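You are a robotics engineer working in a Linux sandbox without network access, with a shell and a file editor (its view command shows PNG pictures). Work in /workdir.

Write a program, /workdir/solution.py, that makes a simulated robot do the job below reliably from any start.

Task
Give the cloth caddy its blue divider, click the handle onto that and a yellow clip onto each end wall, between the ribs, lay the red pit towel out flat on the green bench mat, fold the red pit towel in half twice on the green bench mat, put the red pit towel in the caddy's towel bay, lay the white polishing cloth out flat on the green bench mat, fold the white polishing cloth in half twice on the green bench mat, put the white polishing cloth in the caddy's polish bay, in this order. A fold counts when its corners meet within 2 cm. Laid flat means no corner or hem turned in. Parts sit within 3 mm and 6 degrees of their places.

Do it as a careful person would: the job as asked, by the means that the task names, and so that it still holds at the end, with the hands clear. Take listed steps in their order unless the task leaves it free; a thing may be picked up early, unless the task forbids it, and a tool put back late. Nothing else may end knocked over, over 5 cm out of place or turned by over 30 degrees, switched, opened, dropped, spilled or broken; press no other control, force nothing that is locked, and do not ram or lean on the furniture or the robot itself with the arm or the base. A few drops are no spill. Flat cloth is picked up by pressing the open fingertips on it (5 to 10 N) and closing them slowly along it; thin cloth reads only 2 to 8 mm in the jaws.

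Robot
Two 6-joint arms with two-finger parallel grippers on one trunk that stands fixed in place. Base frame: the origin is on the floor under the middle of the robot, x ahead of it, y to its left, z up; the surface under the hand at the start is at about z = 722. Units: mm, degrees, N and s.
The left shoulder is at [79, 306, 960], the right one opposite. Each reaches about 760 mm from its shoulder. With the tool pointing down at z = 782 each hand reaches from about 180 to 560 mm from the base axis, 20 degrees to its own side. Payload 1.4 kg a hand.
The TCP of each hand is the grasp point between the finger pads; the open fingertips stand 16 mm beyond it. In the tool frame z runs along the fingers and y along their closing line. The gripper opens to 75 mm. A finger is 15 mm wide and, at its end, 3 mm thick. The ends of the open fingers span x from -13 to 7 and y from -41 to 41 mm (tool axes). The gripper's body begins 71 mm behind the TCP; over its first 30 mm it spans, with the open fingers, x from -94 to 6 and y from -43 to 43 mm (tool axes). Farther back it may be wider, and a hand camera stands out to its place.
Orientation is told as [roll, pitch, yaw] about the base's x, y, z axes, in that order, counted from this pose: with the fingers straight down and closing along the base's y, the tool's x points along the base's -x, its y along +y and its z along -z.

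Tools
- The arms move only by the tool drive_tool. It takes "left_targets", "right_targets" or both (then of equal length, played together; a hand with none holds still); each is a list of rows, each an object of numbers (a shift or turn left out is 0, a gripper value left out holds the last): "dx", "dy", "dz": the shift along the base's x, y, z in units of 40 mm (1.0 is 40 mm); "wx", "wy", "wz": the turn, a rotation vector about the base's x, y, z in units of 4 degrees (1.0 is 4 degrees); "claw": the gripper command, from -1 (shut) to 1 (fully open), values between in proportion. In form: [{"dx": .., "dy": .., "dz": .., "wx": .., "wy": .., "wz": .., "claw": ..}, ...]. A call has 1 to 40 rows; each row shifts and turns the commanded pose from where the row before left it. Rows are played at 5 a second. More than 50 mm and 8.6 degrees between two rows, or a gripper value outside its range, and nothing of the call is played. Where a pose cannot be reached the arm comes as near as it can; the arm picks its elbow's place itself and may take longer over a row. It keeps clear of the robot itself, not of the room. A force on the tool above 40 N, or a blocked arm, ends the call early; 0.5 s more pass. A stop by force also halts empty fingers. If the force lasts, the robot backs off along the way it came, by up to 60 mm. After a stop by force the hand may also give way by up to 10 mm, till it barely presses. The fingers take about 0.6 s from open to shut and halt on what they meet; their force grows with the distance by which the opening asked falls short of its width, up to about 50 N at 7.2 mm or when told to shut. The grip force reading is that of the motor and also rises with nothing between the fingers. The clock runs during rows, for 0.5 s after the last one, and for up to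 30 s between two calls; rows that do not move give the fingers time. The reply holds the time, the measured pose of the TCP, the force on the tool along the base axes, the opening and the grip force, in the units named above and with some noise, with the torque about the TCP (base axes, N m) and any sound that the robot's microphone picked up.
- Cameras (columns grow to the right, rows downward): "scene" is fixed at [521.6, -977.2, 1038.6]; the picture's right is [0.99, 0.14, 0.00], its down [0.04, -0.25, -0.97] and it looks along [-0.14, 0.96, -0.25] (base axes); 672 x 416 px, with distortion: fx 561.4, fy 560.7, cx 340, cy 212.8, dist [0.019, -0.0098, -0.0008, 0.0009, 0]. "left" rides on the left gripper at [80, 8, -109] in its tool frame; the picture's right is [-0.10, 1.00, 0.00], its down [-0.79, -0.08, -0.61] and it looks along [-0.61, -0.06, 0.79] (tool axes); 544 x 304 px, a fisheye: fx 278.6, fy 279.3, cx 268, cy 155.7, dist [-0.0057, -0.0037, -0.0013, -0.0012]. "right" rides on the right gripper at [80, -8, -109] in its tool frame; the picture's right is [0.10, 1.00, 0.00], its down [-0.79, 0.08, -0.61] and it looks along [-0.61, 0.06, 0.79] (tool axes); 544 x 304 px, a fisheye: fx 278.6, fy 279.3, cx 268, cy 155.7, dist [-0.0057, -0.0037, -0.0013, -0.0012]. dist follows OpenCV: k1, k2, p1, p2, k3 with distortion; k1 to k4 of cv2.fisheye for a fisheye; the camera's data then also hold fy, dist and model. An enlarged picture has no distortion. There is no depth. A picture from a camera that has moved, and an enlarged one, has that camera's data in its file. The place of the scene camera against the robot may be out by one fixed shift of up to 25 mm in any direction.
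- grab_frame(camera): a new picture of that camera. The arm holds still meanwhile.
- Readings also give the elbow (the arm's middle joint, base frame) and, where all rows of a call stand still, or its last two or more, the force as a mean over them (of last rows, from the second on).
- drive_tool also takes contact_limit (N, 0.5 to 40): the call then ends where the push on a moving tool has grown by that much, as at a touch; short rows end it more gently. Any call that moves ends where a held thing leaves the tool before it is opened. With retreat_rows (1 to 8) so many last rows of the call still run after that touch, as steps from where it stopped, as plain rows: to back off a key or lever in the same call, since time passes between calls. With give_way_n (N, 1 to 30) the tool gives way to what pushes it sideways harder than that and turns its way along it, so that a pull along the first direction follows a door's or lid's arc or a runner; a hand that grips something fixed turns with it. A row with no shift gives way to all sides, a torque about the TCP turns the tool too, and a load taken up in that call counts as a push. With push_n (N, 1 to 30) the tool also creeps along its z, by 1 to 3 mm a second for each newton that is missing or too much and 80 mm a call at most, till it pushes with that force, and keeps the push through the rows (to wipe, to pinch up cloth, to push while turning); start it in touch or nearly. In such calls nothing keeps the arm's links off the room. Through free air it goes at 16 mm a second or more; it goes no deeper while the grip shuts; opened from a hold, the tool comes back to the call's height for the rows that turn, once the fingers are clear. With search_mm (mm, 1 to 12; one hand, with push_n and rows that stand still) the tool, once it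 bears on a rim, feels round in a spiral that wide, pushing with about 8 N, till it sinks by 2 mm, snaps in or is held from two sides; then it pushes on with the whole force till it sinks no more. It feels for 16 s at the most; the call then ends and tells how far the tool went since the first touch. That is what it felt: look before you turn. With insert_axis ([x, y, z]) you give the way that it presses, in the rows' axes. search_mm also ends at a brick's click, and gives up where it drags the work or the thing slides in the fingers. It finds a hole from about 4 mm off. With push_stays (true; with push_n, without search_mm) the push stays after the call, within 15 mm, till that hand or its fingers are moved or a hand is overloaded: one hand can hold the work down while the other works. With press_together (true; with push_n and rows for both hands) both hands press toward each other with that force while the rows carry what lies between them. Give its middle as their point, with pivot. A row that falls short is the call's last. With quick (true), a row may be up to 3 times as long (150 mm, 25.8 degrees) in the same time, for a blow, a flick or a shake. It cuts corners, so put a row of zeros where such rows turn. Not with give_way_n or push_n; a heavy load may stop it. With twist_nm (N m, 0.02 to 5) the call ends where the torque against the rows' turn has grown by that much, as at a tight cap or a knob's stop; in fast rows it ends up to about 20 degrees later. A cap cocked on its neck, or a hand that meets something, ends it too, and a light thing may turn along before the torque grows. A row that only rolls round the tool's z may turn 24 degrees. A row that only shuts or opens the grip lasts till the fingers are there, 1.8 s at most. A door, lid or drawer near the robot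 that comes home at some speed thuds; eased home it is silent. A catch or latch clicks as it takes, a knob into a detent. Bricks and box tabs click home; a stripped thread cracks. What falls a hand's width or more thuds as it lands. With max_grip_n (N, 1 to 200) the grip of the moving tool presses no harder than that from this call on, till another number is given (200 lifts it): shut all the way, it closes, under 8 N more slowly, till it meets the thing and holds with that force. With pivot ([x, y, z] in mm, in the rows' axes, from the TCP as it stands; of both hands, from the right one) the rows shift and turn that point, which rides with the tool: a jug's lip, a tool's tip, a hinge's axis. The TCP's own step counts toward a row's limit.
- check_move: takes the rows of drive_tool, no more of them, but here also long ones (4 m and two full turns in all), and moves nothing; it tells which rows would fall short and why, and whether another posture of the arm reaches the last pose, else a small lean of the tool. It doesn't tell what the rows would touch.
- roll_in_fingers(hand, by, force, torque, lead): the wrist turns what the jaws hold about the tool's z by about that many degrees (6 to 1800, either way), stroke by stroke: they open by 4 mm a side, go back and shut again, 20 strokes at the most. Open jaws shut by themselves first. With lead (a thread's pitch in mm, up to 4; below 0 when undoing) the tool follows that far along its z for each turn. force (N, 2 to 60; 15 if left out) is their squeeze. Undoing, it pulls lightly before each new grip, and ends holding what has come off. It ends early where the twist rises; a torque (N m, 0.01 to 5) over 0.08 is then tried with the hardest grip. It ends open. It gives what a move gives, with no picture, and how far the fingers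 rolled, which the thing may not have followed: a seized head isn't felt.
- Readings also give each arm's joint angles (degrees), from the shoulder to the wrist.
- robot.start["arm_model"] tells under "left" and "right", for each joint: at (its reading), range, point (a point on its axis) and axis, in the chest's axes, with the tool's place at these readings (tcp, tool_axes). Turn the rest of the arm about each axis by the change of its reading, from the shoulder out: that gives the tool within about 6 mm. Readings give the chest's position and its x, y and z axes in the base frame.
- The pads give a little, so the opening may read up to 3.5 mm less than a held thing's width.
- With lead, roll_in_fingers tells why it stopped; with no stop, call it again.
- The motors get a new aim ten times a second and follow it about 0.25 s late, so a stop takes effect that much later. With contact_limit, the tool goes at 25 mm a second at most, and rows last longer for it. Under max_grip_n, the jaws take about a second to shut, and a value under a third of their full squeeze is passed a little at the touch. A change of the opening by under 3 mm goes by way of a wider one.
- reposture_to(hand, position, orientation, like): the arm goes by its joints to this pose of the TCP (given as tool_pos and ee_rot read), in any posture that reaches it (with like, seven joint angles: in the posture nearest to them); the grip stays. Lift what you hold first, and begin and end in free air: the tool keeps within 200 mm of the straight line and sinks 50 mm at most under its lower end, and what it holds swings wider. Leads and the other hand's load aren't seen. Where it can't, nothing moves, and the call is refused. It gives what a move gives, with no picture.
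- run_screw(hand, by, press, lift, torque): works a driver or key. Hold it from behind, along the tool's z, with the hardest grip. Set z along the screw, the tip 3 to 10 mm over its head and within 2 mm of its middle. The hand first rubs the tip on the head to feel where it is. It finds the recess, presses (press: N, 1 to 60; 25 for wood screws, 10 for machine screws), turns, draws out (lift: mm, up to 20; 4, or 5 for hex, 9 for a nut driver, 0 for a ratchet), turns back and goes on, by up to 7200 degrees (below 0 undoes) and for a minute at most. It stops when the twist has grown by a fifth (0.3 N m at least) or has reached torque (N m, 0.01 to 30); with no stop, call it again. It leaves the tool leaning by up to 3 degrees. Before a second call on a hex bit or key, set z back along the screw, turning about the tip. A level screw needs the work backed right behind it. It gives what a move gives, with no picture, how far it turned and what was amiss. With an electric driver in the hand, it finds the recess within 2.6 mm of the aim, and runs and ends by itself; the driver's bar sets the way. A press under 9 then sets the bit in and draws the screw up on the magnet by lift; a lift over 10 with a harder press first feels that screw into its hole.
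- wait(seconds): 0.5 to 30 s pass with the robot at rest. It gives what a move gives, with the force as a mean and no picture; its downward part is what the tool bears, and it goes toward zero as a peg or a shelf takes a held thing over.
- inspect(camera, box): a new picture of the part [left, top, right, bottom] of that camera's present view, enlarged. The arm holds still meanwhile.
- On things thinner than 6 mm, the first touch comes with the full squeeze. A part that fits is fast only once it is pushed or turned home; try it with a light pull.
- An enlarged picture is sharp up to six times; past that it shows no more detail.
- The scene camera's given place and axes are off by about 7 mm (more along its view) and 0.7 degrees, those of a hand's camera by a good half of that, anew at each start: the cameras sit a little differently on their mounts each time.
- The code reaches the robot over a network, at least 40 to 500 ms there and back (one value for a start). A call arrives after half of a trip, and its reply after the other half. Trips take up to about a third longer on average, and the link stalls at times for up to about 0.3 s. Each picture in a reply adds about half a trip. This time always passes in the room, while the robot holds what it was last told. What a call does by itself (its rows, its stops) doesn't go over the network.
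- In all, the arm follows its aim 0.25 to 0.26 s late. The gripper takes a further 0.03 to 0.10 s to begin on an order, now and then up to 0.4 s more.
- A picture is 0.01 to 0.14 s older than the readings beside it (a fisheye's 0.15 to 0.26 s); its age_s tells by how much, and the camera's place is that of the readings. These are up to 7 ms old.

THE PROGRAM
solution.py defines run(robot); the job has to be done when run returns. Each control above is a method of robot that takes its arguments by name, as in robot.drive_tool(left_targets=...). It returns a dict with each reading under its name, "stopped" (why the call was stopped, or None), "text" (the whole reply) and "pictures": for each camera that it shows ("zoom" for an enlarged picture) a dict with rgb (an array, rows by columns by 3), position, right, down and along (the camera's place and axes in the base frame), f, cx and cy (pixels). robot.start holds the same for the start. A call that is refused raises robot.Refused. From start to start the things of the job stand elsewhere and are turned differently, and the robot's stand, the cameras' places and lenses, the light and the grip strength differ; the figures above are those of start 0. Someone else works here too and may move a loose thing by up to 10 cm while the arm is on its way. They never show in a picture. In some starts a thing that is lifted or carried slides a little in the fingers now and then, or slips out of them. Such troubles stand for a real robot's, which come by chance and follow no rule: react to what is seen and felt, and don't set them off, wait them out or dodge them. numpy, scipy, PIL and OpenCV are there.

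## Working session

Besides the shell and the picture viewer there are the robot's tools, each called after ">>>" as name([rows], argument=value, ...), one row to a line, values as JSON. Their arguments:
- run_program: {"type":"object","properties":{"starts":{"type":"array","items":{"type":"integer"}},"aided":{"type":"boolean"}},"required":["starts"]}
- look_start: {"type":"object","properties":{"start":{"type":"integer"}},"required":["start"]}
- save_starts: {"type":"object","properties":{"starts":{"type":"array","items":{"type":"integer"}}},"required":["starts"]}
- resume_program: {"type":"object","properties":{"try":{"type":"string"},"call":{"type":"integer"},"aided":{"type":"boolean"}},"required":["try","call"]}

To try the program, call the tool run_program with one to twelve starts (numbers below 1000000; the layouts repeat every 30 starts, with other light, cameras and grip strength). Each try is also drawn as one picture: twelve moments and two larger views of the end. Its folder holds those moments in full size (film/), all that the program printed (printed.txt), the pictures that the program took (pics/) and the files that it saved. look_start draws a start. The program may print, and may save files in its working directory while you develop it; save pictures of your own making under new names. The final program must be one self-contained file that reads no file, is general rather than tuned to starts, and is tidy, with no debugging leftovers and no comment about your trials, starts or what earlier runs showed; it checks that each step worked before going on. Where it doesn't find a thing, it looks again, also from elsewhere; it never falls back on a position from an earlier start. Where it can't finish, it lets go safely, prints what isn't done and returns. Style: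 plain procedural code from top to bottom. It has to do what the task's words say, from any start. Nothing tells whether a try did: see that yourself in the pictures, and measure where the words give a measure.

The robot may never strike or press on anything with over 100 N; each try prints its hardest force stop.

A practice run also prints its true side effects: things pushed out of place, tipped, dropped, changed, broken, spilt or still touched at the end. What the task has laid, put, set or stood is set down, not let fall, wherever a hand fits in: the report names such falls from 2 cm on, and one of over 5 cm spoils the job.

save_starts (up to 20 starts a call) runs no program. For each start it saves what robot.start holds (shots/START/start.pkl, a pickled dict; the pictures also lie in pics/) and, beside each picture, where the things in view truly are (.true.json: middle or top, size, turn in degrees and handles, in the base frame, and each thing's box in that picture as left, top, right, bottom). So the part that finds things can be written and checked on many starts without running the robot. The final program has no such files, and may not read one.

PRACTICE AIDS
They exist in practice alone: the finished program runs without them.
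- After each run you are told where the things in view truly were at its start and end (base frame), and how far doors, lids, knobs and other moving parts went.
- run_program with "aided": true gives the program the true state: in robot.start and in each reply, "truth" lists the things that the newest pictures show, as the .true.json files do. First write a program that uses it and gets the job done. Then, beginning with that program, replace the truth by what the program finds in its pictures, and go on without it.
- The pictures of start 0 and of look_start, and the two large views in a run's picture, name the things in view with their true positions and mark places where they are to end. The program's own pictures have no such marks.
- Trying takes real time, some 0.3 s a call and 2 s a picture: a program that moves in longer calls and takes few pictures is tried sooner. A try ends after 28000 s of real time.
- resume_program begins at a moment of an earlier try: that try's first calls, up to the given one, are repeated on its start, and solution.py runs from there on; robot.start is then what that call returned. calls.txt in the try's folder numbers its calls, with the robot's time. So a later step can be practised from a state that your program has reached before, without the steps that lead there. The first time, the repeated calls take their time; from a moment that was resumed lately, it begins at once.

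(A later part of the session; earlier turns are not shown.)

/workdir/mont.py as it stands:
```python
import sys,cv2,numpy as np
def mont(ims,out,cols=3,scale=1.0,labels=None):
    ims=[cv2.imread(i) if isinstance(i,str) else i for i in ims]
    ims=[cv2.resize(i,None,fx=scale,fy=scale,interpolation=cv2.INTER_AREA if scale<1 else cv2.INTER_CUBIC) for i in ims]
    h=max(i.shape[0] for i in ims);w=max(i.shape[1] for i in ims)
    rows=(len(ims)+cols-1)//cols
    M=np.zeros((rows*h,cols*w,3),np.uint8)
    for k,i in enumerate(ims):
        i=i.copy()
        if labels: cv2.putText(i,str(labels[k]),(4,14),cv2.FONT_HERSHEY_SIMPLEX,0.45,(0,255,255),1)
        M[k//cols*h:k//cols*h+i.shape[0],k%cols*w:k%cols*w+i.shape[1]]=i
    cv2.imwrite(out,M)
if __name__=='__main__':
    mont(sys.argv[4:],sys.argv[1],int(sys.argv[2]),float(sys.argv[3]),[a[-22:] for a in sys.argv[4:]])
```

```bash
cd /workdir && cat src/a_*.py
```

```text
"""Assembles the cloth caddy, then lays out, folds and stows the towel and the polishing cloth.

Lengths are in mm, angles in degrees. A pose is a pair (position, rotation matrix) in the base frame.
"""
import re

import cv2
import numpy as np
from scipy.linalg import block_diag
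from scipy.spatial.transform import Rotation

# ---------------------------------------------------------------- geometry

UP = np.array([0.0, 0.0, 1.0])
FLAT = np.array([1.0, 1.0, 0.0])
S = {}  # what the program knows at present; filled by begin()


def turn(vector):
    return cv2.Rodrigues(np.radians(np.array(vector, float)))[0]


def yaw(angle):
    return turn([0, 0, angle])


def turn_vector(rotation):
    return Rotation.from_matrix(rotation).as_rotvec(degrees=True)


def length(vector):
    return np.linalg.norm(vector, axis=-1)


def unit(vector):
    vector = np.asarray(vector, float)
    return vector / (length(vector)[..., None] + 1e-12)


def bearing(vector):
    return np.degrees(np.arctan2(vector[1], vector[0]))


def wrap(angle, period=360):
    return (angle + period / 2) % period - period / 2


def place(pose, points):
    """From a pose's own frame to the frame that the pose is given in."""
    return pose[0] + np.asarray(points, float) @ pose[1].T


def local(pose, points):
    return (np.asarray(points, float) - pose[0]) @ pose[1]


def compose(a, b):
    return place(a, b[0]), a[1] @ b[1]


def invert(pose):
    return -pose[0] @ pose[1], pose[1].T


def raised(pose, height):
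    return pose[0] + height * UP, pose[1]


def shifted(pose, shift):
    return pose[0] + shift, pose[1]


def pivoted(pose, point, vector):
    """A pose turned about a point."""
    return point + turn(vector) @ (pose[0] - point), turn(vector) @ pose[1]


def at_height(point, z):
    return np.array([point[0], point[1], z], float)


# ---------------------------------------------------------------- the arms

SIDE = {'left': 1, 'right': -1}
DOWN = np.diag([-1.0, 1.0, -1.0])
TIP = np.array([4.0, 0.0, 16.0])  # the fingertips, in the tool frame
UPPER_ARM, FOREARM, WRIST, ELBOW_BEND = 264.0, 252.2, 74.0, np.radians(13.77)
FLANGE = np.array([44.06, 0.0, 166.3])
JOINT_LOW = np.array([-143, -83, 42, -83, 7, -113])
JOINT_HIGH = np.array([143, 113, 170, 83, 173, 113])
DEAD_BAND = np.array([0.5, 1.1, 0.95, 0.83, 0.84, 0.85])  # how far friction and play keep a joint behind its command
PLAY = np.array([0.2, 0.06, 0.05, 0.08, 0.12, 0.2])
RATTLE = np.array([0.2, 0.1, 0.1, 0.25, 0.3, 0.3])
STIFFNESS = np.array([80.0, 80.0, 80.0, 10.0, 10.0, 10.0])  # N m per radian
# The room that the robot keeps round an arm, as balls: link (upper arm, forearm, wrist, tool), place on it and radius.
BALLS = np.array([[0, 0, 0, 10, 70], [0, 0, 0, -100, 52], [1, -35, 0, -200, 58], [1, -35, 0, -140, 42], [1, -35, 0, -80, 40],
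                  [1, 0, 0, 0, 54], [1, 29, 0, 28, 43], [2, -67, 0, -4, 38], [2, -25, 0, 0, 38], [2, 20, 0, -10, 40],
                  [3, -44, 0, -110, 36], [3, -90, 50, -68, 15], [3, -90, -50, -68, 15], [3, -80, 0, -76, 22], [3, -12, 63, -66, 11],
                  [3, -12, -63, -66, 11], [3, 84, 0, -124, 17], [3, 40, 0, -112, 12], [3, -35, 45, -22, 14], [3, -35, -45, -22, 14],
                  [3, -4, 0, -4, 36]], float)
TABLE = 722.0
CLEAR = TABLE + 128  # a TCP this high passes over everything on the bench

# Calibration, estimated from the pictures. For each arm: joint offsets (6), the camera's shift and turn on its
# mount (6), the arm base's shift and turn (6) and sag (3). For the mat and the caddy: x, y and yaw.
SLOT = {'left': slice(0, 21), 'right': slice(21, 42), 'mat': slice(42, 45), 'caddy': slice(45, 48)}
ARM_GUESS = np.r_[0, -0.5, 0.2, np.zeros(13), -0.55, 0, 0.04, 0.07, 0.42]
ARM_SPREAD = np.r_[0.6, 0.8, 1, 2.4, 1.4, 2.7, 3, 3, 3.7, [0.35] * 3, 5, 3, 3, 0.3, 0.5, 0.4, 0.03, 0.1, 0.3]


def arm_base(hand):
    return np.array([60.0, 300.0 * SIDE[hand], 960.0])


def forward(hand, joints):
    swing, shoulder, elbow, wrist, roll, spin = np.radians(joints)
    out = np.array([np.cos(swing), np.sin(swing), 0])
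    side = np.array([-out[1], out[0], 0])
    pitch = shoulder + elbow + wrist
    links = np.array([UPPER_ARM, FOREARM, WRIST])
    slopes = np.array([shoulder, shoulder + elbow - ELBOW_BEND, pitch])
    centre = arm_base(hand) + out * (20 + links @ np.sin(slopes)) + UP * (links @ np.cos(slopes))
    ahead = out * np.sin(pitch) + UP * np.cos(pitch)
    x = out * np.cos(pitch) - UP * np.sin(pitch)
    y = side * np.sin(roll) - ahead * np.cos(roll)
    rotation = np.column_stack([x * np.cos(spin) + y * np.sin(spin), y * np.cos(spin) - x * np.sin(spin),
                                ahead * np.sin(roll) + side * np.cos(roll)])
    return centre + rotation @ FLANGE, rotation


def inverse(hand, pose):
    """Joint angles for a pose; the elbow comes out straight if the pose is too far away."""
    centre = pose[0] - pose[1] @ FLANGE - arm_base(hand)
    swing = np.arctan2(centre[1], centre[0])
    out = np.array([np.cos(swing), np.sin(swing), 0])
    side = np.array([-out[1], out[0], 0])
    z = pose[1][:, 2]
    pitch = np.arctan2(z @ out, z[2]) % (2 * np.pi)
    radius, height = centre @ out - 20 - WRIST * np.sin(pitch), centre[2] - WRIST * np.cos(pitch)
    bend = np.arccos(max(-1, min(1, (radius ** 2 + height ** 2 - UPPER_ARM ** 2 - FOREARM ** 2) / (2 * UPPER_ARM * FOREARM))))
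    shoulder = np.arctan2(radius, height) - np.arctan2(FOREARM * np.sin(bend), UPPER_ARM + FOREARM * np.cos(bend))
    roll = np.arccos(max(-1, min(1, z @ side)))
    x = out * np.cos(pitch) - UP * np.sin(pitch)
    y = side * np.sin(roll) - (out * np.sin(pitch) + UP * np.cos(pitch)) * np.cos(roll)
    spin = np.arctan2(y @ pose[1][:, 0], x @ pose[1][:, 0])
    return np.degrees([swing, shoulder, bend + ELBOW_BEND, pitch - shoulder - bend - ELBOW_BEND, roll, spin])


def joint_error(errors, joints):
    """By how much the true joint angles exceed the motors' readings."""
    _, shoulder, elbow, wrist, roll, _ = np.radians(joints)
    on_wrist = (0.74 + 0.6 * np.sin(roll)) * np.sin(shoulder + elbow + wrist)
    on_elbow = on_wrist + 4.5 * np.sin(shoulder + elbow - ELBOW_BEND)
    error = errors[:6].copy()
    error[1:4] += errors[18:21] * [on_elbow + 7.9 * np.sin(shoulder), on_elbow, on_wrist]
    return error


def base_error(hand, errors):
    rotation = turn(errors[15:18])
    shift = errors[12:15] + [4.4 * errors[3], 2.2 * errors[4], 0]  # wrist offsets turn the hand more than they move its tips
    return arm_base(hand) + shift - rotation @ arm_base(hand), rotation


def errors_of(hand):
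    return S['calibration'][SLOT[hand]]


def reading(hand):
    rotation = Rotation.from_euler('xyz', S['reply'][hand + '_ee_rot'], degrees=True).as_matrix()
    return np.array(S['reply'][hand + '_tool_pos'], float), rotation @ DOWN


def opening(hand):
    return S['reply'][hand + '_opening']


def true_joints(hand, read, errors):
    joints = inverse(hand, read)
    return joints + joint_error(errors, joints) - PLAY * np.tanh((inverse(hand, S['command'][hand]) - joints) / 0.3)


def true_pose(hand, read, errors):
    return compose(base_error(hand, errors), forward(hand, true_joints(hand, read, errors)))


def tool(hand):
    """Where the TCP truly is."""
    return true_pose(hand, reading(hand), errors_of(hand))


def joints_for(hand, pose):
    return inverse(hand, compose(invert(base_error(hand, errors_of(hand))), pose))


def pose_at(hand, joints):
    return compose(base_error(hand, errors_of(hand)), forward(hand, joints))


def goal(hand):
    """Where the TCP will be after the moves planned so far."""
    return pose_at(hand, S['goal'][hand])


def reserve(hand, pose):
    """The least distance of a joint from the end of its useful range; below zero the pose is out of reach."""
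    joints = joints_for(hand, pose)
    return min((joints - JOINT_LOW).min(), (JOINT_HIGH - joints).min())


def arm_balls(hand, joints):
    """The centres of the balls that fill an arm."""
    swing, shoulder, elbow, wrist = joints[:4]
    point, links = arm_base(hand) + 20 * yaw(swing)[:, 0], []
    for span, slope in ((UPPER_ARM, shoulder), (FOREARM, shoulder + elbow - np.degrees(ELBOW_BEND)), (WRIST, shoulder + elbow + wrist)):
        rotation = yaw(swing) @ turn([0, slope, 0])
        point = point + span * rotation[:, 2]
        links.append((point, rotation))
    links.append(forward(hand, joints))
    return np.vstack([place(link, BALLS[BALLS[:, 0] == index, 1:4]) for index, link in enumerate(links)])


def balls_at(hand, pose):
    joints = joints_for(hand, pose)
    return arm_balls(hand, joints - joint_error(errors_of(hand), joints))


def arms_apart(left, right):
    """The gaps between all balls of the left arm and all of the right."""
    return length(left[..., :, None, :] - right[..., None, :, :]) - BALLS[:, 4:] - BALLS[:, 4]


def trunk_room(balls):
    """How far an arm stays from the beam that crosses the robot's trunk."""
    return (length(np.maximum(np.abs(balls - [0, 0, 831.5]) - [162, 420, 29.5], 0)) - BALLS[:, 4])[2:].min()


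def aim(point, heading, tilt):
    """The pose with the fingertips at a point, leaning so that they point along a heading, with the jaws level."""
    rotation = yaw(heading) @ turn([0, -tilt, 0]) @ DOWN
    return point - rotation @ TIP, rotation


def outward(hand, point):
    return bearing(point - arm_base(hand))


def leaning(hand, point, rotation):
    """The pose with the fingertips at a point that the arm reaches with the least lean and spin away from a rotation."""
    across, poses = yaw(outward(hand, point))[:, 1], []
    for lean in sorted(range(-60, 90, 3), key=abs):
        turned = turn(-lean * across) @ rotation
        spin = S['goal'][hand][5] + wrap(joints_for(hand, (point - turned @ TIP, turned))[5] - S['goal'][hand][5])
        turned = turned @ yaw(np.clip(spin, -104, 104) - spin)
        poses.append((point - turned @ TIP, turned))
        if reserve(hand, poses[-1]) > 4:
            return poses[-1]
    return max(poses, key=lambda pose: reserve(hand, pose))


def reach(hand, point, tilt=0):
    return leaning(hand, point, aim(point, outward(hand, point), tilt)[1])


# ---------------------------------------------------------------- moving

def forget_command(hand):
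    """After a stop the robot takes the place where the hand stands as its new command."""
    S['command'][hand] = reading(hand)
    S['goal'][hand] = true_joints(hand, reading(hand), errors_of(hand))
    S['lead'][hand], S['trim'][hand] = np.zeros(6), np.zeros(6)
    S['push'][hand] = np.zeros(3)


def levers(hand, joints, point=TIP):
    """How a point of the tool moves with each joint, in mm a degree."""
    at = place(forward(hand, joints), point)
    return np.array([place(forward(hand, joints + step), point) - at for step in np.eye(6) * 0.01]) / 0.01


def queue_row(hand):
    """Queues the command that takes the joints to their goal against friction and makes them give the push."""
    joints = S['goal'][hand]
    command = joints - joint_error(errors_of(hand), joints) + S['lead'][hand] + S['trim'][hand]
    if S['push'][hand].any():
        torques = np.degrees(levers(hand, joints)) @ S['push'][hand] / 1000
        command += np.degrees(torques / STIFFNESS)
    S['queue'][hand].append((forward(hand, np.clip(command, JOINT_LOW - [4, 4, 20, 4, 4, 4], JOINT_HIGH + 4)), S['claw'][hand]))


def route(hand, pose, count):
    """Joint angles along the straight line to a pose, or straight through joint space if that line can't be held."""
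    start, first, last = goal(hand), S['goal'][hand], joints_for(hand, pose)
    swing = turn_vector(pose[1] @ start[1].T)
    shares = np.arange(count + 1) / count
    path = np.array([joints_for(hand, (start[0] + share * (pose[0] - start[0]), turn(share * swing) @ start[1])) for share in shares])
    low, high = np.min([JOINT_LOW, first, last], 0) - 2, np.max([JOINT_HIGH, first, last], 0) + 2
    if (path < low).any() or (path > high).any() or np.abs(np.diff(path, axis=0)).max() > 30:
        path = first + shares[:, None] * (last - first)
    return path[1:]


def rows_needed(hand, pose, step):
    swing = max(length(turn_vector(pose[1] @ goal(hand)[1].T)), abs(joints_for(hand, pose)[5] - S['goal'][hand][5]) * 0.8)
    return int(max(length(pose[0] - goal(hand)[0]) / step, swing / 7)) + 1


def plan(hand, pose=None, claw=None, step=35, rows=None, push=None):
    """Queues a move (step: mm a row). The opening and the force on what the tips touch change evenly along it."""
    pose = pose or goal(hand)
    count = rows or rows_needed(hand, pose, step)
    for index, joints in enumerate(route(hand, pose, count)):
        S['lead'][hand] = np.clip(S['lead'][hand] + (joints - S['goal'][hand]) * DEAD_BAND / 0.2, -DEAD_BAND, DEAD_BAND)
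        S['goal'][hand] = joints
        if claw is not None:
            S['claw'][hand] += (claw - S['claw'][hand]) / (count - index)
        if push is not None:
            S['push'][hand] = S['push'][hand] + (push - S['push'][hand]) / (count - index)
        queue_row(hand)


def pause(hand, rows):
    for _ in range(rows):
        queue_row(hand)


def plan_together(poses, step=35, **options):
    """Queues moves of one or both hands that begin and end at the same time."""
    longest = max(len(queue) for queue in S['queue'].values())
    count = max(rows_needed(hand, pose, step) for hand, pose in poses.items())
    for hand, pose in poses.items():
        pause(hand, longest - len(S['queue'][hand]))
        plan(hand, pose, rows=count, **options)


def stagger():
    """Delays one hand's queued moves by as few rows as keep the arms apart."""
    if not all(S['queue'].values()):
        return
    rows = {hand: [(S['command'][hand], S['queue'][hand][0][1])] + S['queue'][hand] for hand in SIDE}
    left, right = (np.array([arm_balls(hand, inverse(hand, pose)) for pose, _ in rows[hand]]) for hand in SIDE)
    room, ticks, best = arms_apart(left[:, None], right).min(axis=(2, 3)), np.arange(len(left) + len(right)), (-np.inf, 0)
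    for delay in range(-len(left), len(right) + 1):
        gaps = room[np.clip(ticks - max(delay, 0), 0, len(left) - 1), np.clip(ticks + min(delay, 0), 0, len(right) - 1)]
        best = max(best, (min(gaps.min(), 35) - 0.3 * abs(delay), delay))
    for hand in SIDE:
        S['queue'][hand][:0] = rows[hand][:1] * max(0, best[1] * SIDE[hand])


def send(queues):
    """Turns commanded poses into rows and runs them. Gives how many of the poses were reached."""
    rows, origins = {hand: [] for hand in queues}, []
    for index in range(max(len(queue) for queue in queues.values())):
        steps = {}
        for hand, queue in queues.items():
            pose, claw = queue[min(index, len(queue) - 1)]
            steps[hand] = pose[0] - S['command'][hand][0], turn_vector(pose[1] @ S['command'][hand][1].T), claw
            S['command'][hand] = pose
        parts = 1 + int(max(max(length(shift) / 49.5, length(swing) / 8.5) for shift, swing, _ in steps.values()))
        origins += [index] * parts
        for hand, (shift, swing, claw) in steps.items():
            values = np.r_[shift / 40 / parts, swing / 4 / parts, np.clip(claw / 37.5 - 1, -1, 1)]
            rows[hand] += [dict(zip(('dx', 'dy', 'dz', 'wx', 'wy', 'wz', 'claw'), values.tolist()))] * parts
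    for first in range(0, len(origins), 40):
        reply = S['reply'] = S['robot'].drive_tool(**{hand + '_targets': rows[hand][first:first + 40] for hand in queues})
        S['snaps'] += 'snap' in reply['text'] or 'click' in reply['text']
        if reply['stopped'] or 'out of reach' in reply['text']:
            for hand in SIDE if reply['stopped'] else queues:
                forget_command(hand)
            S['adrift'] = set() if reply['stopped'] else S['adrift'] | set(queues)
            row = re.search(r'row (\d+)', reply['stopped'] or '')
            return origins[min(first + (int(row[1]) - 1 if row else 0), len(origins) - 1)]
    return origins[-1] + 1


def play():
    """Runs the queued moves. Tells whether they ran to their end.

    Cloth that settles in the jaws is often reported as lost, so that stop only counts while a part is held."""
    queues = {hand: queue for hand, queue in S['queue'].items() if queue}
    planned = {key: dict(S[key]) for key in ('goal', 'lead', 'trim', 'push')}
    S['queue'] = {hand: [] for hand in SIDE}
    for _ in range(5) if queues else ():
        S.update({key: dict(value) for key, value in planned.items()})
        done = send(queues)
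        if done == max(len(queue) for queue in queues.values()):
            return True
        if S['held'] or 'left the tool' not in (S['reply']['stopped'] or ''):
            break
        queues = {hand: queue[min(done, len(queue) - 1):] for hand, queue in queues.items()}
    return not queues


def renew_commands():
    """After a move that fell short the robot's command is unknown: gives it anew for hands that stand in free air."""
    for hand in [hand for hand in S['adrift'] if reading(hand)[0][2] > CLEAR - 20]:
        position, rotation = S['command'][hand]
        try:
            S['reply'] = S['robot'].reposture_to(hand=hand, position=position.tolist(), like=list(S['reply'][hand + '_joint angles']),
                                                 orientation=Rotation.from_matrix(rotation @ DOWN).as_euler('xyz', degrees=True).tolist())
            S['adrift'].discard(hand)
        except S['robot'].Refused:
            continue


def travel(hand, pose, claw=None, height=CLEAR):
    """Queues a move that rises clear, crosses over and comes down to a pose."""
    start = goal(hand)
    if length((pose[0] - start[0]) * FLAT) > 12 or length(turn_vector(pose[1] @ start[1].T)) > 10:
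        if start[0][2] < height - 5:
            plan(hand, raised(start, height - start[0][2]))
            pause(hand, 1)
        S['trim'][hand] = np.zeros(6)
        plan(hand, raised(pose, max(0, height - pose[0][2])), claw, step=42)
    plan(hand, pose, claw, step=25)


def tips(hand):
    return place(tool(hand), TIP)


def relax(hand):
    """Queues a row that takes all force off the hand where it stands."""
    S['goal'][hand] = joints_for(hand, tool(hand))
    S['lead'][hand], S['trim'][hand], S['push'][hand] = np.zeros(6), np.zeros(6), np.zeros(3)
    queue_row(hand)


def dip(hand, depth, rows):
    """Queues a move down by the shoulder alone, which leaves the other joints as they stand."""
    change = -depth / levers(hand, S['goal'][hand])[1, 2]
    S['lead'][hand][1] = np.sign(change) * DEAD_BAND[1]
    for _ in range(rows):
        S['goal'][hand] = S['goal'][hand] + [0, change / rows, 0, 0, 0, 0]
        queue_row(hand)


def hover(hand, pose, height):
    """Queues a move to where a dip by a height ends in a pose."""
    target = joints_for(hand, pose)
    target[1] += height / levers(hand, target)[1, 2]
    plan(hand, pose_at(hand, target), step=7)
    pause(hand, 1)


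def line_up(hand, pose, point=TIP, tolerance=0.9):
    """Lets the wrist make up for the other joints' friction, until a dip would take a point of the tool to its place in a pose.

    Tells whether it stood nearly right from the first."""
    target = joints_for(hand, pose)
    lever = levers(hand, target, point)
    sway = length(lever - lever[1] * lever[:, 2:] / lever[1, 2])
    urge, misses = np.zeros(6), []
    while play() and len(misses) < 7:
        joints = joints_for(hand, tool(hand))
        steps = np.linalg.solve(lever[[1, 3, 4]].T, (target - joints) @ lever)[1:]
        misses.append((np.abs(steps) * sway[3:5]).max())
        note('line', steps * sway[3:5])
        if misses[-1] <= tolerance + 0.3 * (len(misses) == 1):
            return len(misses) == 1
        for joint, step in zip((3, 4), steps):
            if abs(step) * sway[joint] > tolerance:
                way = np.sign(step)
                urge[joint] = urge[joint] * 1.3 + 0.14 * way if urge[joint] * way > 0 else 0.01 * way
                S['lead'][hand][joint] = way * DEAD_BAND[joint]
                S['trim'][hand][joint] = np.clip(joints[joint] + step + urge[joint] - S['goal'][hand][joint], -3.5, 3.5)
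        pause(hand, 1)
    return False
```

```bash
cd /workdir && cat src/dbg.py src/e10.py src/y_begin.py && cat build.sh mk.sh ed.py cs.sh cl.sh && grep -n "^def " src/b_vision.py src/c_parts.py
```

```text
import pickle, time, os, threading, traceback, sys
cv2.setNumThreads(1)
np.set_printoptions(suppress=True,linewidth=200,precision=1,floatmode='fixed')
LOG=[];VIEWS=[];TRUTH={};T0=time.time()
START=int(os.getcwd().split('start')[-1].split('_')[0])
def log(*a):
    with open('log.txt','a') as f: print(len(LOG),*[round(x,2) if isinstance(x,float) else {k:round(float(y),2) for k,y in x.items()} if isinstance(x,dict) else x for x in a],file=f)
class Spy:
    def __init__(s,robot): s.r=robot;s.start=robot.start;s.Refused=robot.Refused;s.note(robot.start)
    def note(s,r):
        for n in {t['name'] for t in r.get('truth',[])}: TRUTH[n]=[t for t in r['truth'] if t['name']==n]
    def __getattr__(s,name):
        def f(**k):
            t=time.time();r=getattr(s.r,name)(**k);s.note(r)
            d={a:b for a,b in r.items() if a!='pictures'}
            who='>'.join(x.name for x in traceback.extract_stack()[:-1] if x.name in globals() and x.name not in('run','main','play','look'))
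            LOG.append((name,k,d,dict(S['command']),who,time.time()-t,{h:goal(h) for h in SIDE},S['calibration'].copy()))
            if 'left_tool_pos' in r:
                x=[l for l in r['text'].split('\n') if l and not l.startswith(('left_','right_','chest','time','left joints','right joints','stops so'))]
                if x and not all('mean' in l for l in x): log('TEXT',who,x)
            return r
        return f
def note(*a): log(*a)
NAMES={'clip':'yellow label clip','handle':'carrying handle','divider':'blue divider'}
def true_part(name,near):
    c=TRUTH['cloth caddy'][0];C=(np.array(c['centre'])*FLAT,yaw(c['yaw']+90))
    t=min(TRUTH[NAMES[name]],key=lambda t:length(local(C,t['centre'])-near))
    return local(C,t['centre']),t['yaw']-c['yaw']-90,t.get('tilt')
def note_part(views,name,pose,share):
    for v in views: v.setdefault('parts',[]).append((name,pose))
    q=compose(invert(frame('caddy')),pose);x=[q[0]]
    if NAMES[name] in TRUTH: p,a,t=true_part(name,q[0]);x=['err',q[0]-p,wrap(bearing(q[1][:,0])-a,180),'tilt',t,np.degrees(np.arccos(min(1,q[1][2,2])))]
    log('fit',name,share,*x)
def note_truth(what,name,seat,felt):
    x=[]
    if NAMES[name] in TRUTH: p,a,t=true_part(name,seat[0]);x=['true',p-seat[0],wrap(a-90,180),t]
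    log(what,name,'felt',felt,*x)
def note_carries(cs):
    for c in cs: log('carry',c['hand'],c['name'],'cost',c['cost'],'w',c['width'],'tilt',np.degrees(np.arcsin(-c['grip'][1][2,0])),place(c['grip'],TIP),c['target'][0])
_look=look
def look(hand,box=AHEAD):
    v=_look(hand,box);v['call']=len(LOG);v['who']=LOG[-1][4];v['gap']=opening(hand);v['tools']={h:tool(h) for h in SIDE}
    flush();VIEWS.append(v);return v
def flush():
    for i,v in enumerate(VIEWS):
        if 'rgb' in v and i<len(VIEWS)-2: VIEWS[i]={a:b for a,b in v.items() if a not in('rgb','hidden')}
    if VIEWS: VIEWS[-1].setdefault('cal',S['calibration'].copy())
def dump():
    flush();pickle.dump((LOG,[{a:b for a,b in v.items() if a not in('rgb','hidden')} for v in VIEWS],{k:v for k,v in S.items() if k not in('robot','reply')}),open('log.pkl','wb'))
def run(robot):
    def dog(): log('WATCHDOG'); dump(); os._exit(3)
    t=threading.Timer(LIMIT,dog); t.daemon=True; t.start()
    try: main(Spy(robot))
    except Exception: log('EXC',traceback.format_exc()[-700:])
    finally: log('END sim',S['reply']['time_s'],'real',time.time()-T0,'cpu',time.process_time()); dump(); t.cancel()
def offset(): return frame('caddy')[0]-np.array(TRUTH['cloth caddy'][0]['centre'])*FLAT
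def own(cloth): return np.array(TRUTH[cloth['name']][0]['own_corners'])+offset()
def note_cloth(cloth,what):
    S['robot'].grab_frame(camera='scene');log_cloth(cloth,what)
def log_cloth(cloth,what):
    t=TRUTH[cloth['name']][0];c=own(cloth)
    log(what,'open',t['lies_open'],'top',t['top_z'],'own',(c-on_mat(0,0)).round().astype(int).tolist(),'d',[int(length((c[i]-c[j])*FLAT)) for i,j in((0,1),(1,2),(2,3),(3,0),(0,2),(1,3))])
def note_shape(cloth,shape):
    S['cloth']=cloth;c,s=four_sides(shape);shape['view']['cloth']=dict(cloth,own=own(cloth),outline=shape['outline'],truth=TRUTH[cloth['name']][0]);shape['view']['pinches']=S['pinched']=[]
    log('SHAPE',shape['open'],shape['whole'],'stray',float(s),sides_of(c));log_cloth(cloth,'  true')
RNG=np.random.default_rng(START)
def rel(p): return (np.array(p)-on_mat(0,0)).round().astype(int).tolist()
def note_pressed(*a): pass
def note_scene(): S['robot'].grab_frame(camera='scene')
def note_pinch(what,ps):
    if what=='shut': S['pinched']+=[(p['inner'],p['outer']) for p in ps]
    for p in ps:
        h=p['hand'];o=unit((p['outer']-p['inner'])*FLAT);d=tips(h)-p['inner']
        if what=='shut': log(what,h,'open',opening(h),'tilt',round(np.degrees(np.arccos(min(1,-p['pose'][1][2,2])))),'dir',round(bearing(o)),'off',np.array([d@o,np.cross(o,d)[2],tips(h)[2]-724]),'Fz',S['reply'][h+'_wrist_force'][2],S['reply'][h+'_grasp_force'])
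    if what!='shut': log(what,[opening(p['hand']) for p in ps],rel(own(S['cloth'])))
def note_held(what,ps,*a): log(what,[(rel(tips(p['hand'])),opening(p['hand'])) for p in ps],'own',rel(own(S['cloth'])),*a)
def note_tips(cloth,ts):
    c=own(cloth)
    for t in ts:
        d=length((c-t['point'])*FLAT);t['id']=int(d.argmin()) if d.min()<24 else -1
    log('tips',[(t['id'],round(float(t['likeness']),1)) for t in ts])
def note_pair(a,b):
    return V.get('oracle',0)*((a['id']>=0)+(b['id']>=0)+2*(min(a['id'],b['id'])>=0 and (a['id']-b['id'])%2)-1)
def note_style(p,line):
    o=unit(p['outer']-p['inner']);w={'along':line,'across':np.cross(line,UP),'diag':p['inward'],'trans':np.cross(p['inward'],UP)}[V['style']]
    return 5*(1-(o@w)**2)
def note_attempt(n,shape):
    if 'draw' in V: V['draw'](n,shape)
def restore(robot,run,call):
    L,_,st=pickle.load(open(f'/workdir/runs/{run}/log.pkl','rb'));S.clear();S.update(st);e=L[call-1]
    k=max(i for i in range(call) if 'left_tool_pos' in L[i][2])
    for x in L[:call]: robot.note(x[2])
    S.update(robot=robot,reply=L[k][2],command=dict(e[3]),calibration=e[7].copy(),queue={h:[] for h in SIDE},pinched=[],held={})
    S['reply']=robot.wait(seconds=0.5)
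    for h in SIDE:
        c=S['command'][h];forget_command(h);S['command'][h]=c;S['claw'][h]=opening(h)
def oc(cloth): return np.array(TRUTH[cloth['name']][0]['own_corners'])
def note_wipe(ps):
    S['pinched']+=[(p['inner'],p['end']) for p in ps];log('wipe',[(p['hand'][0],rel(p['inner'])[:2],rel(p['end'])[:2],round(p['cost'])) for p in ps])
def gaps_now(cloth,n):
    c=oc(cloth);d=length((c[:,None]-c)*FLAT)
    return d.max() if n==2 else min(max(d[0,1],d[2,3]),max(d[1,2],d[3,0]))
LIMIT=2150
class Late(Exception): pass
def late(t):
    if time.time()-T0>t or S['reply']['time_s']>t*.5: raise Late()
def draw(n,shape):
    late(1750)
    V['span'],V['beyond']=[(40,0),(60,0),(43,13)][RNG.integers(3)]
    V['press'],V['share']=[(2,1),(0,1),(2,-1)][RNG.integers(3)]
    log('--- op',n,S['reply']['time_s'],*[V[k] for k in('span','beyond','press','share')])
def stow_variant(real):
    V['stow']=RNG.choice(['diag','mid','mid','crease'] if not real else ['diag','mid','crease']);V['at']=RNG.choice([25,50]) if V['stow']=='mid' else 58
    V['from'],V['bite']=[(-6,56),(16,90)][RNG.integers(2)] if V['stow']!='crease' else (-6,46)
    if V['from']>0 and V['stow']=='mid': V['bite']=76
    V['press'],V['share']=[(0,.5),(1,-1)][RNG.integers(2)];V['force4']=8
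    log('===== stow',S['reply']['time_s'],'real' if real else 'trial',*[V[k] for k in('stow','at','from','bite','press','share')])
def do(cloth):
    V.update(tries=10,draw=draw);S['cloth']=cloth;shape=see_cloth(cloth,on_mat(70,-250))
    for round_ in range(3):
        try: shape=lay_flat(cloth,shape);log('FLAT')
        except RuntimeError as e:
            log(e);shape=see_cloth(cloth,work_spot())
            if shape['open']<.85: return
        over=RNG.random()<.25;V.update(span1=RNG.choice([56,72]),span2=RNG.choice([60,76]),inset=RNG.choice([20,28]),force4=7,bite=46);V['from']=-6
        late(1800);log('===== fold',S['reply']['time_s'],V['span1'],V['span2'],V['inset'],'over' if over else 'drape')
        way=frame('mat')[1]@yaw(180 if over else 155)[:,0];mid=on_mat(np.clip(395-frame('mat')[0][0],-38,5),8 if over else 12)
        for i in range(2):
            fold(cloth,shape,1,EAST,mid,way);shape=see_cloth(cloth,mid,2)
            if shape['open']<.93: break
        if gaps_now(cloth,1)>32 and 'mock' not in os.getcwd(): continue
        late(1900);log('===== fold2',S['reply']['time_s'])
        for i in range(2):
            if over: fold_over(cloth,shape,NORTH);w=NORTH;V['loose']=3;m2=mid+65*NORTH
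            else: w=yaw(16)[:,0];m2=mid+[0,10,0];fold(cloth,shape,2,yaw(-90)@way,m2,-w);V['loose']=3
            shape=see_cloth(cloth,m2,4)
            if shape['open']<.47: break
        note_scene()
        if gaps_now(cloth,2)>50 and 'mock' not in os.getcwd(): continue
        for i in range(2):
            if gaps_now(cloth,2)>35 and 'mock' not in os.getcwd(): break
            late(1950);stow_variant(False);m2=on_mat(-20,20);stow(cloth,shape,w,m2);shape=see_cloth(cloth,m2,4)
            w=yaw(45)@unit((own(cloth).mean(0)-shape['middle'])*FLAT) if 'mock' not in os.getcwd() else w
        late(2000);stow_variant(True);bay=place(frame('caddy'),[BAY[cloth['bay']],0,FLOOR]);stow(cloth,shape,w,bay)
        park('right');travel('left',sight_pose('left',bay,260),75);stagger();look('left');note_cloth(cloth,'stowed')
        return True
def main(robot):
    begin(robot);survey()
    S['holder']=((on_mat(190,75,30),np.eye(3)),np.array([30.,180,64]))
    S['fitted']=[((np.array([0,0,746.]),yaw(90)),PLATE),((np.array([0,0,777.]),yaw(90)),TAB),((np.array([0,0,788.]),yaw(90)),SIZE['handle'])]
    jobs=[POLISHER,TOWEL][::1 if START%2 else -1]
    try:
        if do(jobs[0]): late(1400);do(jobs[1])
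    except Late: log('LATE')
def begin(robot):
    S.clear()
    S.update(robot=robot, reply=robot.start, command={}, goal={}, lead={}, trim={}, push={}, fitted=[], held={}, snaps=0, adrift=set(),
             queue={hand: [] for hand in SIDE}, calibration=np.r_[ARM_GUESS, ARM_GUESS, np.zeros(6)],
             covariance=np.diag(np.r_[ARM_SPREAD, ARM_SPREAD, np.ones(6)] ** 2))
    S['claw'] = {hand: opening(hand) for hand in SIDE}
    S['mount'] = {hand: compose(invert(reading(hand)), picture_pose(robot.start['pictures'][hand])) for hand in SIDE}
    for hand in SIDE:
        forget_command(hand)


#!/bin/bash
# ./build.sh e3  -> experiment ; ./build.sh -> final
cd /workdir/src
if [ -n "$1" ]; then cat [a-d]_*.py y_*.py dbg.py $1.py > ../solution.py; else cat [a-d]_*.py y_*.py z_*.py > ../solution.py; fi
#!/bin/bash
# mock runs on two cores
a=();b=();i=0;for s in "$@"; do if ((i%2)); then b+=($s); else a+=($s); fi; i=$((i+1)); done
timeout 560 python3 mock.py "${a[@]}" > /tmp/m1.txt 2>&1 &
timeout 560 python3 mock.py "${b[@]}" > /tmp/m2.txt 2>&1; wait; cat /tmp/m1.txt /tmp/m2.txt | cut -c1-520
import re
def sub(f,a,b,n=1):
    s=open('/workdir/src/'+f).read();assert s.count(a)>=1,(f,a);assert n==0 or s.count(a)==n,(f,a,s.count(a));open('/workdir/src/'+f,'w').write(s.replace(a,b))
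def setdef(f,name,new):
    s=open('/workdir/src/'+f).read();m=re.search(r'^def '+name+r'\(.*?\n\n\n',s,re.S|re.M);assert m,name
    open('/workdir/src/'+f,'w').write(s[:m.start()]+(new.strip('\n')+'\n\n\n' if new.strip() else '')+s[m.end():])
#!/bin/bash
# very compact cloth log: ./cs.sh batch starts...
b=$1; shift
for s in $@; do echo "== $s"; grep -E "=====|  true|--- op|spread|tidy|FLAT|would not|EXC|stow|over bay|Error" runs/${b}_start$s/log.txt | grep -v TEXT | sed -E 's/own \[\[.*\]\] d/d/; s/; the commanded pose.*//; s/ +/ /g; s/true open//; s/\.0 / /g; s/, /,/g; s/--- op [0-9]+ [0-9.]+/op/; s/^[0-9]+ (op|spread|tidy|FLAT|stow)/\1/' | cut -c1-90 | awk '/^[0-9]/{printf "\n%s", $0; next} {printf " | %s", $0}'; echo; done
#!/bin/bash
# compact cloth log
grep -v "locate\|fingertips\| lifted \|hardest press" runs/$1/log.txt | sed -e 's/ hand out of reach, approached as far as the arm can: row [0-9]* (/ OOR /g; s/the arm would meet the //g; s/lay_flat>//; s/, /,/g' | cut -c1-${2:-150}
src/b_vision.py:8:def finger_points(gap, side, margin=0.0):
src/b_vision.py:18:def box_corners(size, centre=(0, 0, 0)):
src/b_vision.py:22:def project(view, points):
src/b_vision.py:27:def cover(view, points):
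src/b_vision.py:34:def camera_mount(hand, errors):
src/b_vision.py:38:def camera_pose(view, errors):
src/b_vision.py:42:def picture_pose(picture):
src/b_vision.py:47:def look(hand, box=AHEAD):
src/b_vision.py:65:def blanked(view, boxes):
src/b_vision.py:75:def paler(hue, among):
src/b_vision.py:81:def tint(view, name):
src/b_vision.py:100:def sample(image, pixels):
src/b_vision.py:105:def ground(centre, radius, step):
src/b_vision.py:111:def find_rectangle(evidence, grid, size, border):
src/b_vision.py:127:def box_edges(size, centre, margin, spacing, top_only=False):
src/b_vision.py:139:def placed_edges(pose, edges):
src/b_vision.py:145:def find_edges(view, image, edges, span, outermost=False):
src/b_vision.py:163:def misfit(view, points, pixels, normals):
src/b_vision.py:170:def by_motion(points, gradient, pivot):
src/b_vision.py:175:def weights(residual, scale):
src/b_vision.py:179:def narrowing(span):
src/b_vision.py:185:def frame(name, calibration=None):
src/b_vision.py:191:def set_frame(name, pose):
src/b_vision.py:198:def fitted_parts():
src/b_vision.py:203:def loosen(name, distance):
src/b_vision.py:213:def sight_crossing(view, points, z):
src/b_vision.py:219:def over_caddy(view, points, z, margin):
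src/b_vision.py:223:def in_sight(view, colour, edges):
src/b_vision.py:231:def motion_between(first, second):
src/b_vision.py:235:def view_spread(view):
src/b_vision.py:243:def locate(view, span=12, names=('caddy', 'mat'), least=0.5):
src/b_vision.py:291:def fingertip_pixel(view, near):
src/b_vision.py:303:def measure_fingertips(hand):
src/b_vision.py:324:def find_landmark(name, views):
src/b_vision.py:339:def parking(hand):
src/b_vision.py:343:def park(hand):
src/b_vision.py:347:def change_to(hand):
src/b_vision.py:353:def sight_pose(hand, point, height, spin=0, least_tilt=0, slant=0.2):
src/b_vision.py:365:def calibrate_on(hand, name, stances, refind):
src/b_vision.py:380:def caddy_in_place(view):
src/b_vision.py:392:def survey():
src/c_parts.py:10:def part_edges(name):
src/c_parts.py:19:def fit_part(views, name, pose, spread, span, axes=np.eye(3), pivot=None, colour=None):
src/c_parts.py:53:def part_evidence(view, name, grid):
src/c_parts.py:69:def spot_part(views, name, centre, radius, known):
src/c_parts.py:86:def find_parts(hand, name):
src/c_parts.py:111:def grips(name):
src/c_parts.py:126:def hand_points(hand, gap):
src/c_parts.py:133:def caddy_walls():
src/c_parts.py:139:def clearance(points, boxes):
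src/c_parts.py:147:def awkwardness(hand, pose, points, boxes):
src/c_parts.py:158:def either_way(pose):
src/c_parts.py:162:def choose_carry(hand, name, source, target, loose, seat):
src/c_parts.py:181:def choose_carries(hand, name, sources, seat, loose, direct=True):
src/c_parts.py:204:def seat_of(name, end=0):
src/c_parts.py:209:def as_felt(view, pose):
src/c_parts.py:214:def holds(carry):
src/c_parts.py:218:def let_go(hand, gap):
src/c_parts.py:234:def pick(carry):
src/c_parts.py:279:def still_holds(carry):
src/c_parts.py:285:def lower(hand, pose, force=0.0):
src/c_parts.py:299:def measure_hold(carry, view, colour=None):
src/c_parts.py:309:def set_down(carry):
src/c_parts.py:318:def engaged(carry, pose):
src/c_parts.py:324:def line_up_over(carry, seat):
src/c_parts.py:339:def insert(carry):
src/c_parts.py:375:def press_home(hand, name, part, force):
src/c_parts.py:396:def inspect_seat(name, end):
src/c_parts.py:409:def made_fast(name, end, snaps):
src/c_parts.py:426:def clear_way():
src/c_parts.py:442:def mount(hand, name, end=0):
```

```bash
cd /workdir && cat t52.py | head -40 && python3 t52.py 015 | cut -c1-220 && cat lib.py | head -50
```

```text
from lib import *
import glob,sys
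rows=[]
for d in sorted(sum([glob.glob(f'runs/{b}_start*') for b in sys.argv[1:]],[])):
    L,Vs=load(d);i=0
    def own(e,n):
        t=[t for t in e[2].get('truth',[]) if t['name']==n];return np.array(t[0]['own_corners']) if t else None
    for i,e in enumerate(L[:-1]):
        if '>fold>lay' in e[4] and '>fold>lay' not in L[i+1][4]:
            v=[v for v in Vs if 'cloth' in v and v['call']<=i][-1];n=v['cloth']['name'];v2=[v for v in Vs if 'cloth' in v and v['call']>i][0]
            j=max(k for k in range(i) if 'pinch_up' in L[k][4]);c0=np.array(v['cloth']['truth']['own_corners']);off=v['cloth']['own'][0]-c0[0]
            if v['cloth']['truth']['lies_open']>.8: continue
            def fr(e):
                S.update(reply=e[2],command=e[3],calibration=e[7]);l,r=tips('left')-off,tips('right')-off;y=unit((l-r)*FLAT);return r,np.c_[np.cross(y,UP),y],'w%d dz%d lean%d,%d'%(length(l-r),(l-r)[2],*[np.degrees(np.arccos(-tool(h)[1][2,2])) for h in SIDE])
            m,B,w=fr(L[j]);q=(c0-m)@B;idx=sorted(range(4),key=lambda k:(q[k,0]>0,c0[k,2]))
            f=lambda c:' '.join('%d,%d'%tuple(p) for p in ((c-m)@B)[idx])
            s='%s %s %d %s [%s] pinched [%s] %s'%(d[-3:],n[0],i,w,f(c0),f(own(L[j],n)),[L[j][2][h+'_opening'] for h in SIDE])
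            m,B,w=fr(e);s+='\n      %s placed [%s] end [%s]'%(w,f(own(e,n)),f(np.array(v2['cloth']['truth']['own_corners'])));rows.append((n,s))
for n,s in sorted(rows): print(s)
114 r 100 w82 dz2 lean52,12 [-122,-25 -133,-8 134,-2 124,-10] pinched [-112,-25 -114,-9 118,-12 91,-24] [5.4, 7.7]
      w85 dz-2 lean51,12 placed [110,-25 96,-10 117,-14 87,-28] end [110,-25 96,-10 117,-14 90,-28]
t60 r 122 w77 dz1 lean47,22 [-142,-16 -134,-16 113,-35 124,-11] pinched [-130,-20 -103,-35 101,-34 102,-19] [8.4, 7.2]
      w79 dz-3 lean43,24 placed [125,-10 82,-40 105,-26 103,-23] end [125,-10 83,-39 100,-27 104,-20]
t62 r 91 w76 dz3 lean55,11 [-135,-18 -134,-6 122,-25 122,-18] pinched [-124,-18 -100,-23 99,-28 86,-24] [7.8, 7.5]
      w76 dz0 lean61,12 placed [123,-1 84,-20 103,-20 89,-20] end [123,-1 84,-20 102,-22 91,-21]
t63 r 207 w77 dz0 lean46,23 [-126,-34 -119,-29 129,-22 137,3] pinched [-125,-26 -98,-28 102,-29 95,-12] [8.2, 7.4]
      w77 dz0 lean43,24 placed [120,-2 86,-14 103,-19 93,-12] end [120,-2 86,-14 104,-19 97,-10]
t68 r 98 w92 dz-1 lean55,11 [-134,-10 -131,0 123,-19 126,6] pinched [-114,-22 -110,-8 93,-30 104,0] [7.7, 5.2]
      w94 dz0 lean51,12 placed [104,-24 92,-3 92,-33 107,0] end [105,-25 92,-3 93,-33 98,-3]
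t70 r 81 w76 dz0 lean47,23 [-142,-11 -137,-15 115,-25 120,-20] pinched [-120,-12 -103,-23 101,-25 83,-32] [8.6, 8.6]
      w79 dz-2 lean43,24 placed [114,-4 83,-25 104,-22 89,-31] end [114,-4 83,-25 98,-23 87,-30]
t89 r 228 w76 dz2 lean56,12 [-119,-33 -121,-33 136,-8 135,-12] pinched [-117,-29 -95,-37 105,-21 91,-29] [7.4, 7.5]
      w78 dz-2 lean58,11 placed [124,14 89,-21 100,-14 95,-23] end [125,11 89,-22 101,-17 96,-27]
114 w 197 w79 dz2 lean54,12 [-113,-34 -125,-9 142,-5 128,-4] pinched [-112,-28 -107,-3 115,-4 102,1] [2.0, 2.8]
      w78 dz1 lean52,17 placed [98,-16 104,6 110,-7 100,-12] end [94,-20 104,6 106,-9 80,-19]
t62 w 168 w84 dz1 lean54,10 [-132,5 -131,-9 121,-29 123,-24] pinched [-130,9 -108,-16 117,-7 94,-19] [2.3, 6.5]
      w83 dz-2 lean54,12 placed [103,59 101,-22 151,123 96,-24] end [104,60 100,-21 150,123 84,-23]
t71 w 155 w84 dz0 lean47,23 [-128,-21 -133,7 129,-7 114,-18] pinched [-101,-30 -133,7 99,-1 111,-6] [2.1, 2.5]
      w82 dz1 lean43,24 placed [98,-32 108,62 102,-7 121,91] end [98,-33 109,62 90,-14 122,92]
t85 w 91 w85 dz-1 lean55,22 [-136,0 -126,-1 122,-22 125,-20] pinched [-134,7 -97,-8 121,-15 97,-24] [2.4, 2.4]
      w82 dz1 lean51,24 placed [109,81 84,-16 154,115 96,-26] end [109,81 86,-18 151,122 86,-28]
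t89 w 91 w88 dz0 lean53,0 [-136,-9 -146,18 119,-24 105,-21] pinched [-112,-19 -123,7 113,-16 81,-17] [2.0, 2.7]
      w86 dz4 lean56,8 placed [103,-1 100,9 116,-10 86,-16] end [102,1 100,10 108,-9 76,-15]
import glob,pickle,os,sys,json
from mont import mont
exec(''.join(open(f).read() for f in sorted(glob.glob('/workdir/src/[a-d]_*.py'))))
np.set_printoptions(suppress=True,linewidth=200,precision=1,floatmode='fixed')
def load(D):
    L,V,st=pickle.load(open(D+'/log.pkl','rb'));S.clear();S.update(st);fs=sorted(glob.glob(D+'/pics/*_zoom.png'))
    ins=[i+1 for i,e in enumerate(L) if e[0]=='inspect']
    for v in V: v['file']=fs[ins.index(v['call'])]
    return L,V
def full(v):
    v=dict(v,rgb=cv2.imread(v['file'])[...,::-1].astype(np.float32));S['calibration']=v['cal'].copy()
    v['hidden']=cover(v,place(v['tool'],box_corners([100,130,40],[-42,0,-82])))
    for s in(-1,1): v['hidden']|=cover(v,place(v['tool'],finger_points(v['gap'],s,1.2)))
    return v
def dots(im,v,P,col,r=1):
    for u in project(v,np.reshape(P,(-1,3))):
        if abs(u).max()<2000: cv2.circle(im,tuple((u*8).round().astype(int).tolist()),int(r*8),col,-1,cv2.LINE_AA,3)
def overlay(v):
    v=full(v);im=cv2.imread(v['file'])
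    for n,c,e in LANDMARKS: e=placed_edges(frame(n),e);dots(im,v,e[in_sight(v,c,e),0],(0,0,255),.7)
    cv2.drawContours(im,cv2.findContours(np.uint8(v['hidden']),0,1)[0],-1,(255,0,255))
    for n,p in v.get('parts',[]): dots(im,v,placed_edges(p,part_edges(n))[:,0],(255,0,0) if n!='divider' else (0,255,255),.7)
    return im
```

```bash
cd /workdir && ./cl.sh 015_start89 170 | awk '$1>=120 && $1<=135' | cut -c1-200; echo ....; grep -B2 "uneven" runs/015_start89/log.txt | grep -v locate | sed -E 's/own \[\[.*\]\] d/d/' | tail -24 | cut -c1-150
```

```text
124 SHAPE 0.35 True stray inf [201.5 187.6 201.5 187.6]
124   true open 0.34 top 774.0 own [[0,-11,13],[-53,-42,10],[-14,-19,12],[154,-73,11]] d [61,45,176,166,16,209]
124 --- op 2 325.9 43 13 0 1
124 tips [(-1,0.9),(-1,0.9),(1,0.6),(-1,0.5),(3,0.4),(0,0.2),(-1,0.0)]
124 pair 0.15 12.51 1 -1
124 pair 0.21 5.98 1 -1
125 TEXT do>spread>pinch_up>approach>send ['stopped in row 26 (left hand): the force on the tool passed its limit at 40 N (the readings are from after the stop); the comm
130 SHAPE 0.35 True stray inf [200.6 186.7 200.6 186.7]
130   true open 0.34 top 774.0 own [[1,-12,12],[-53,-42,10],[-13,-21,9],[154,-73,10]] d [61,45,174,164,16,209]
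130 --- op 3 341.0 43 13 0 1
130 tips [(-1,0.8),(-1,0.8),(1,0.5),(-1,0.3),(3,0.4),(0,0.2),(-1,0.1)]
130 pair 0.13 11.89 1 -1
130 pair 0.18 6.02 1 -1
132 shut left open 6.4 tilt 52 dir -145 off [13.7 -0.6  6.9] Fz 10.0 8.7
132 shut right open 8.9 tilt 12 dir -164 off [13.5 -4.5 13.4] Fz 9.4 25.0
134 spread 99.18 46.98 away False 111
135 placed [([-106,53,15],6.0),([-103,-39,19],7.2)] own [[-64,62,10],[-108,65,11],[117,59,6],[145,-70,4]]
....
63 SHAPE 0.96 True stray 7.47 [261.6 252.2 240.9 253.8]
63   true open 0.97 top 736.0 d [252, 243, 248, 257, 350, 356]
63 uneven [255.5 250.4 241.4 245.0] [354.0 347.4] [74.8 80.8 73.4 72.7]
--
67 SHAPE 0.98 True stray 6.23 [256.8 253.2 255.6 249.9]
67   true open 0.98 top 734.0 d [251, 255, 246, 256, 356, 358]
67 uneven [254.3 250.0 254.6 245.2] [356.3 353.7] [74.9 68.9 78.6 74.8]
--
71 SHAPE 0.98 True stray 5.78 [256.3 252.3 255.6 251.9]
71   true open 0.99 top 733.0 d [250, 255, 248, 256, 357, 357]
71 uneven [255.1 248.8 255.1 246.9] [355.9 355.5] [74.1 73.4 73.9 75.1]
--
190 SHAPE 0.92 True stray 8.99 [225.2 254.5 255.1 256.7]
190   true open 0.93 top 748.0 d [220, 259, 256, 251, 344, 353]
190 uneven [229.1 253.8 255.2 257.8] [352.9 351.1] [88.2 66.4 75.4 75.1]
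--
194 SHAPE 0.97 True stray 8.25 [251.9 254.4 257.9 255.2]
194   true open 0.99 top 738.0 d [248, 256, 258, 256, 352, 367]
194 uneven [249.5 253.5 258.2 255.4] [366.1 352.6] [77.6 59.8 73.4 80.8]
```

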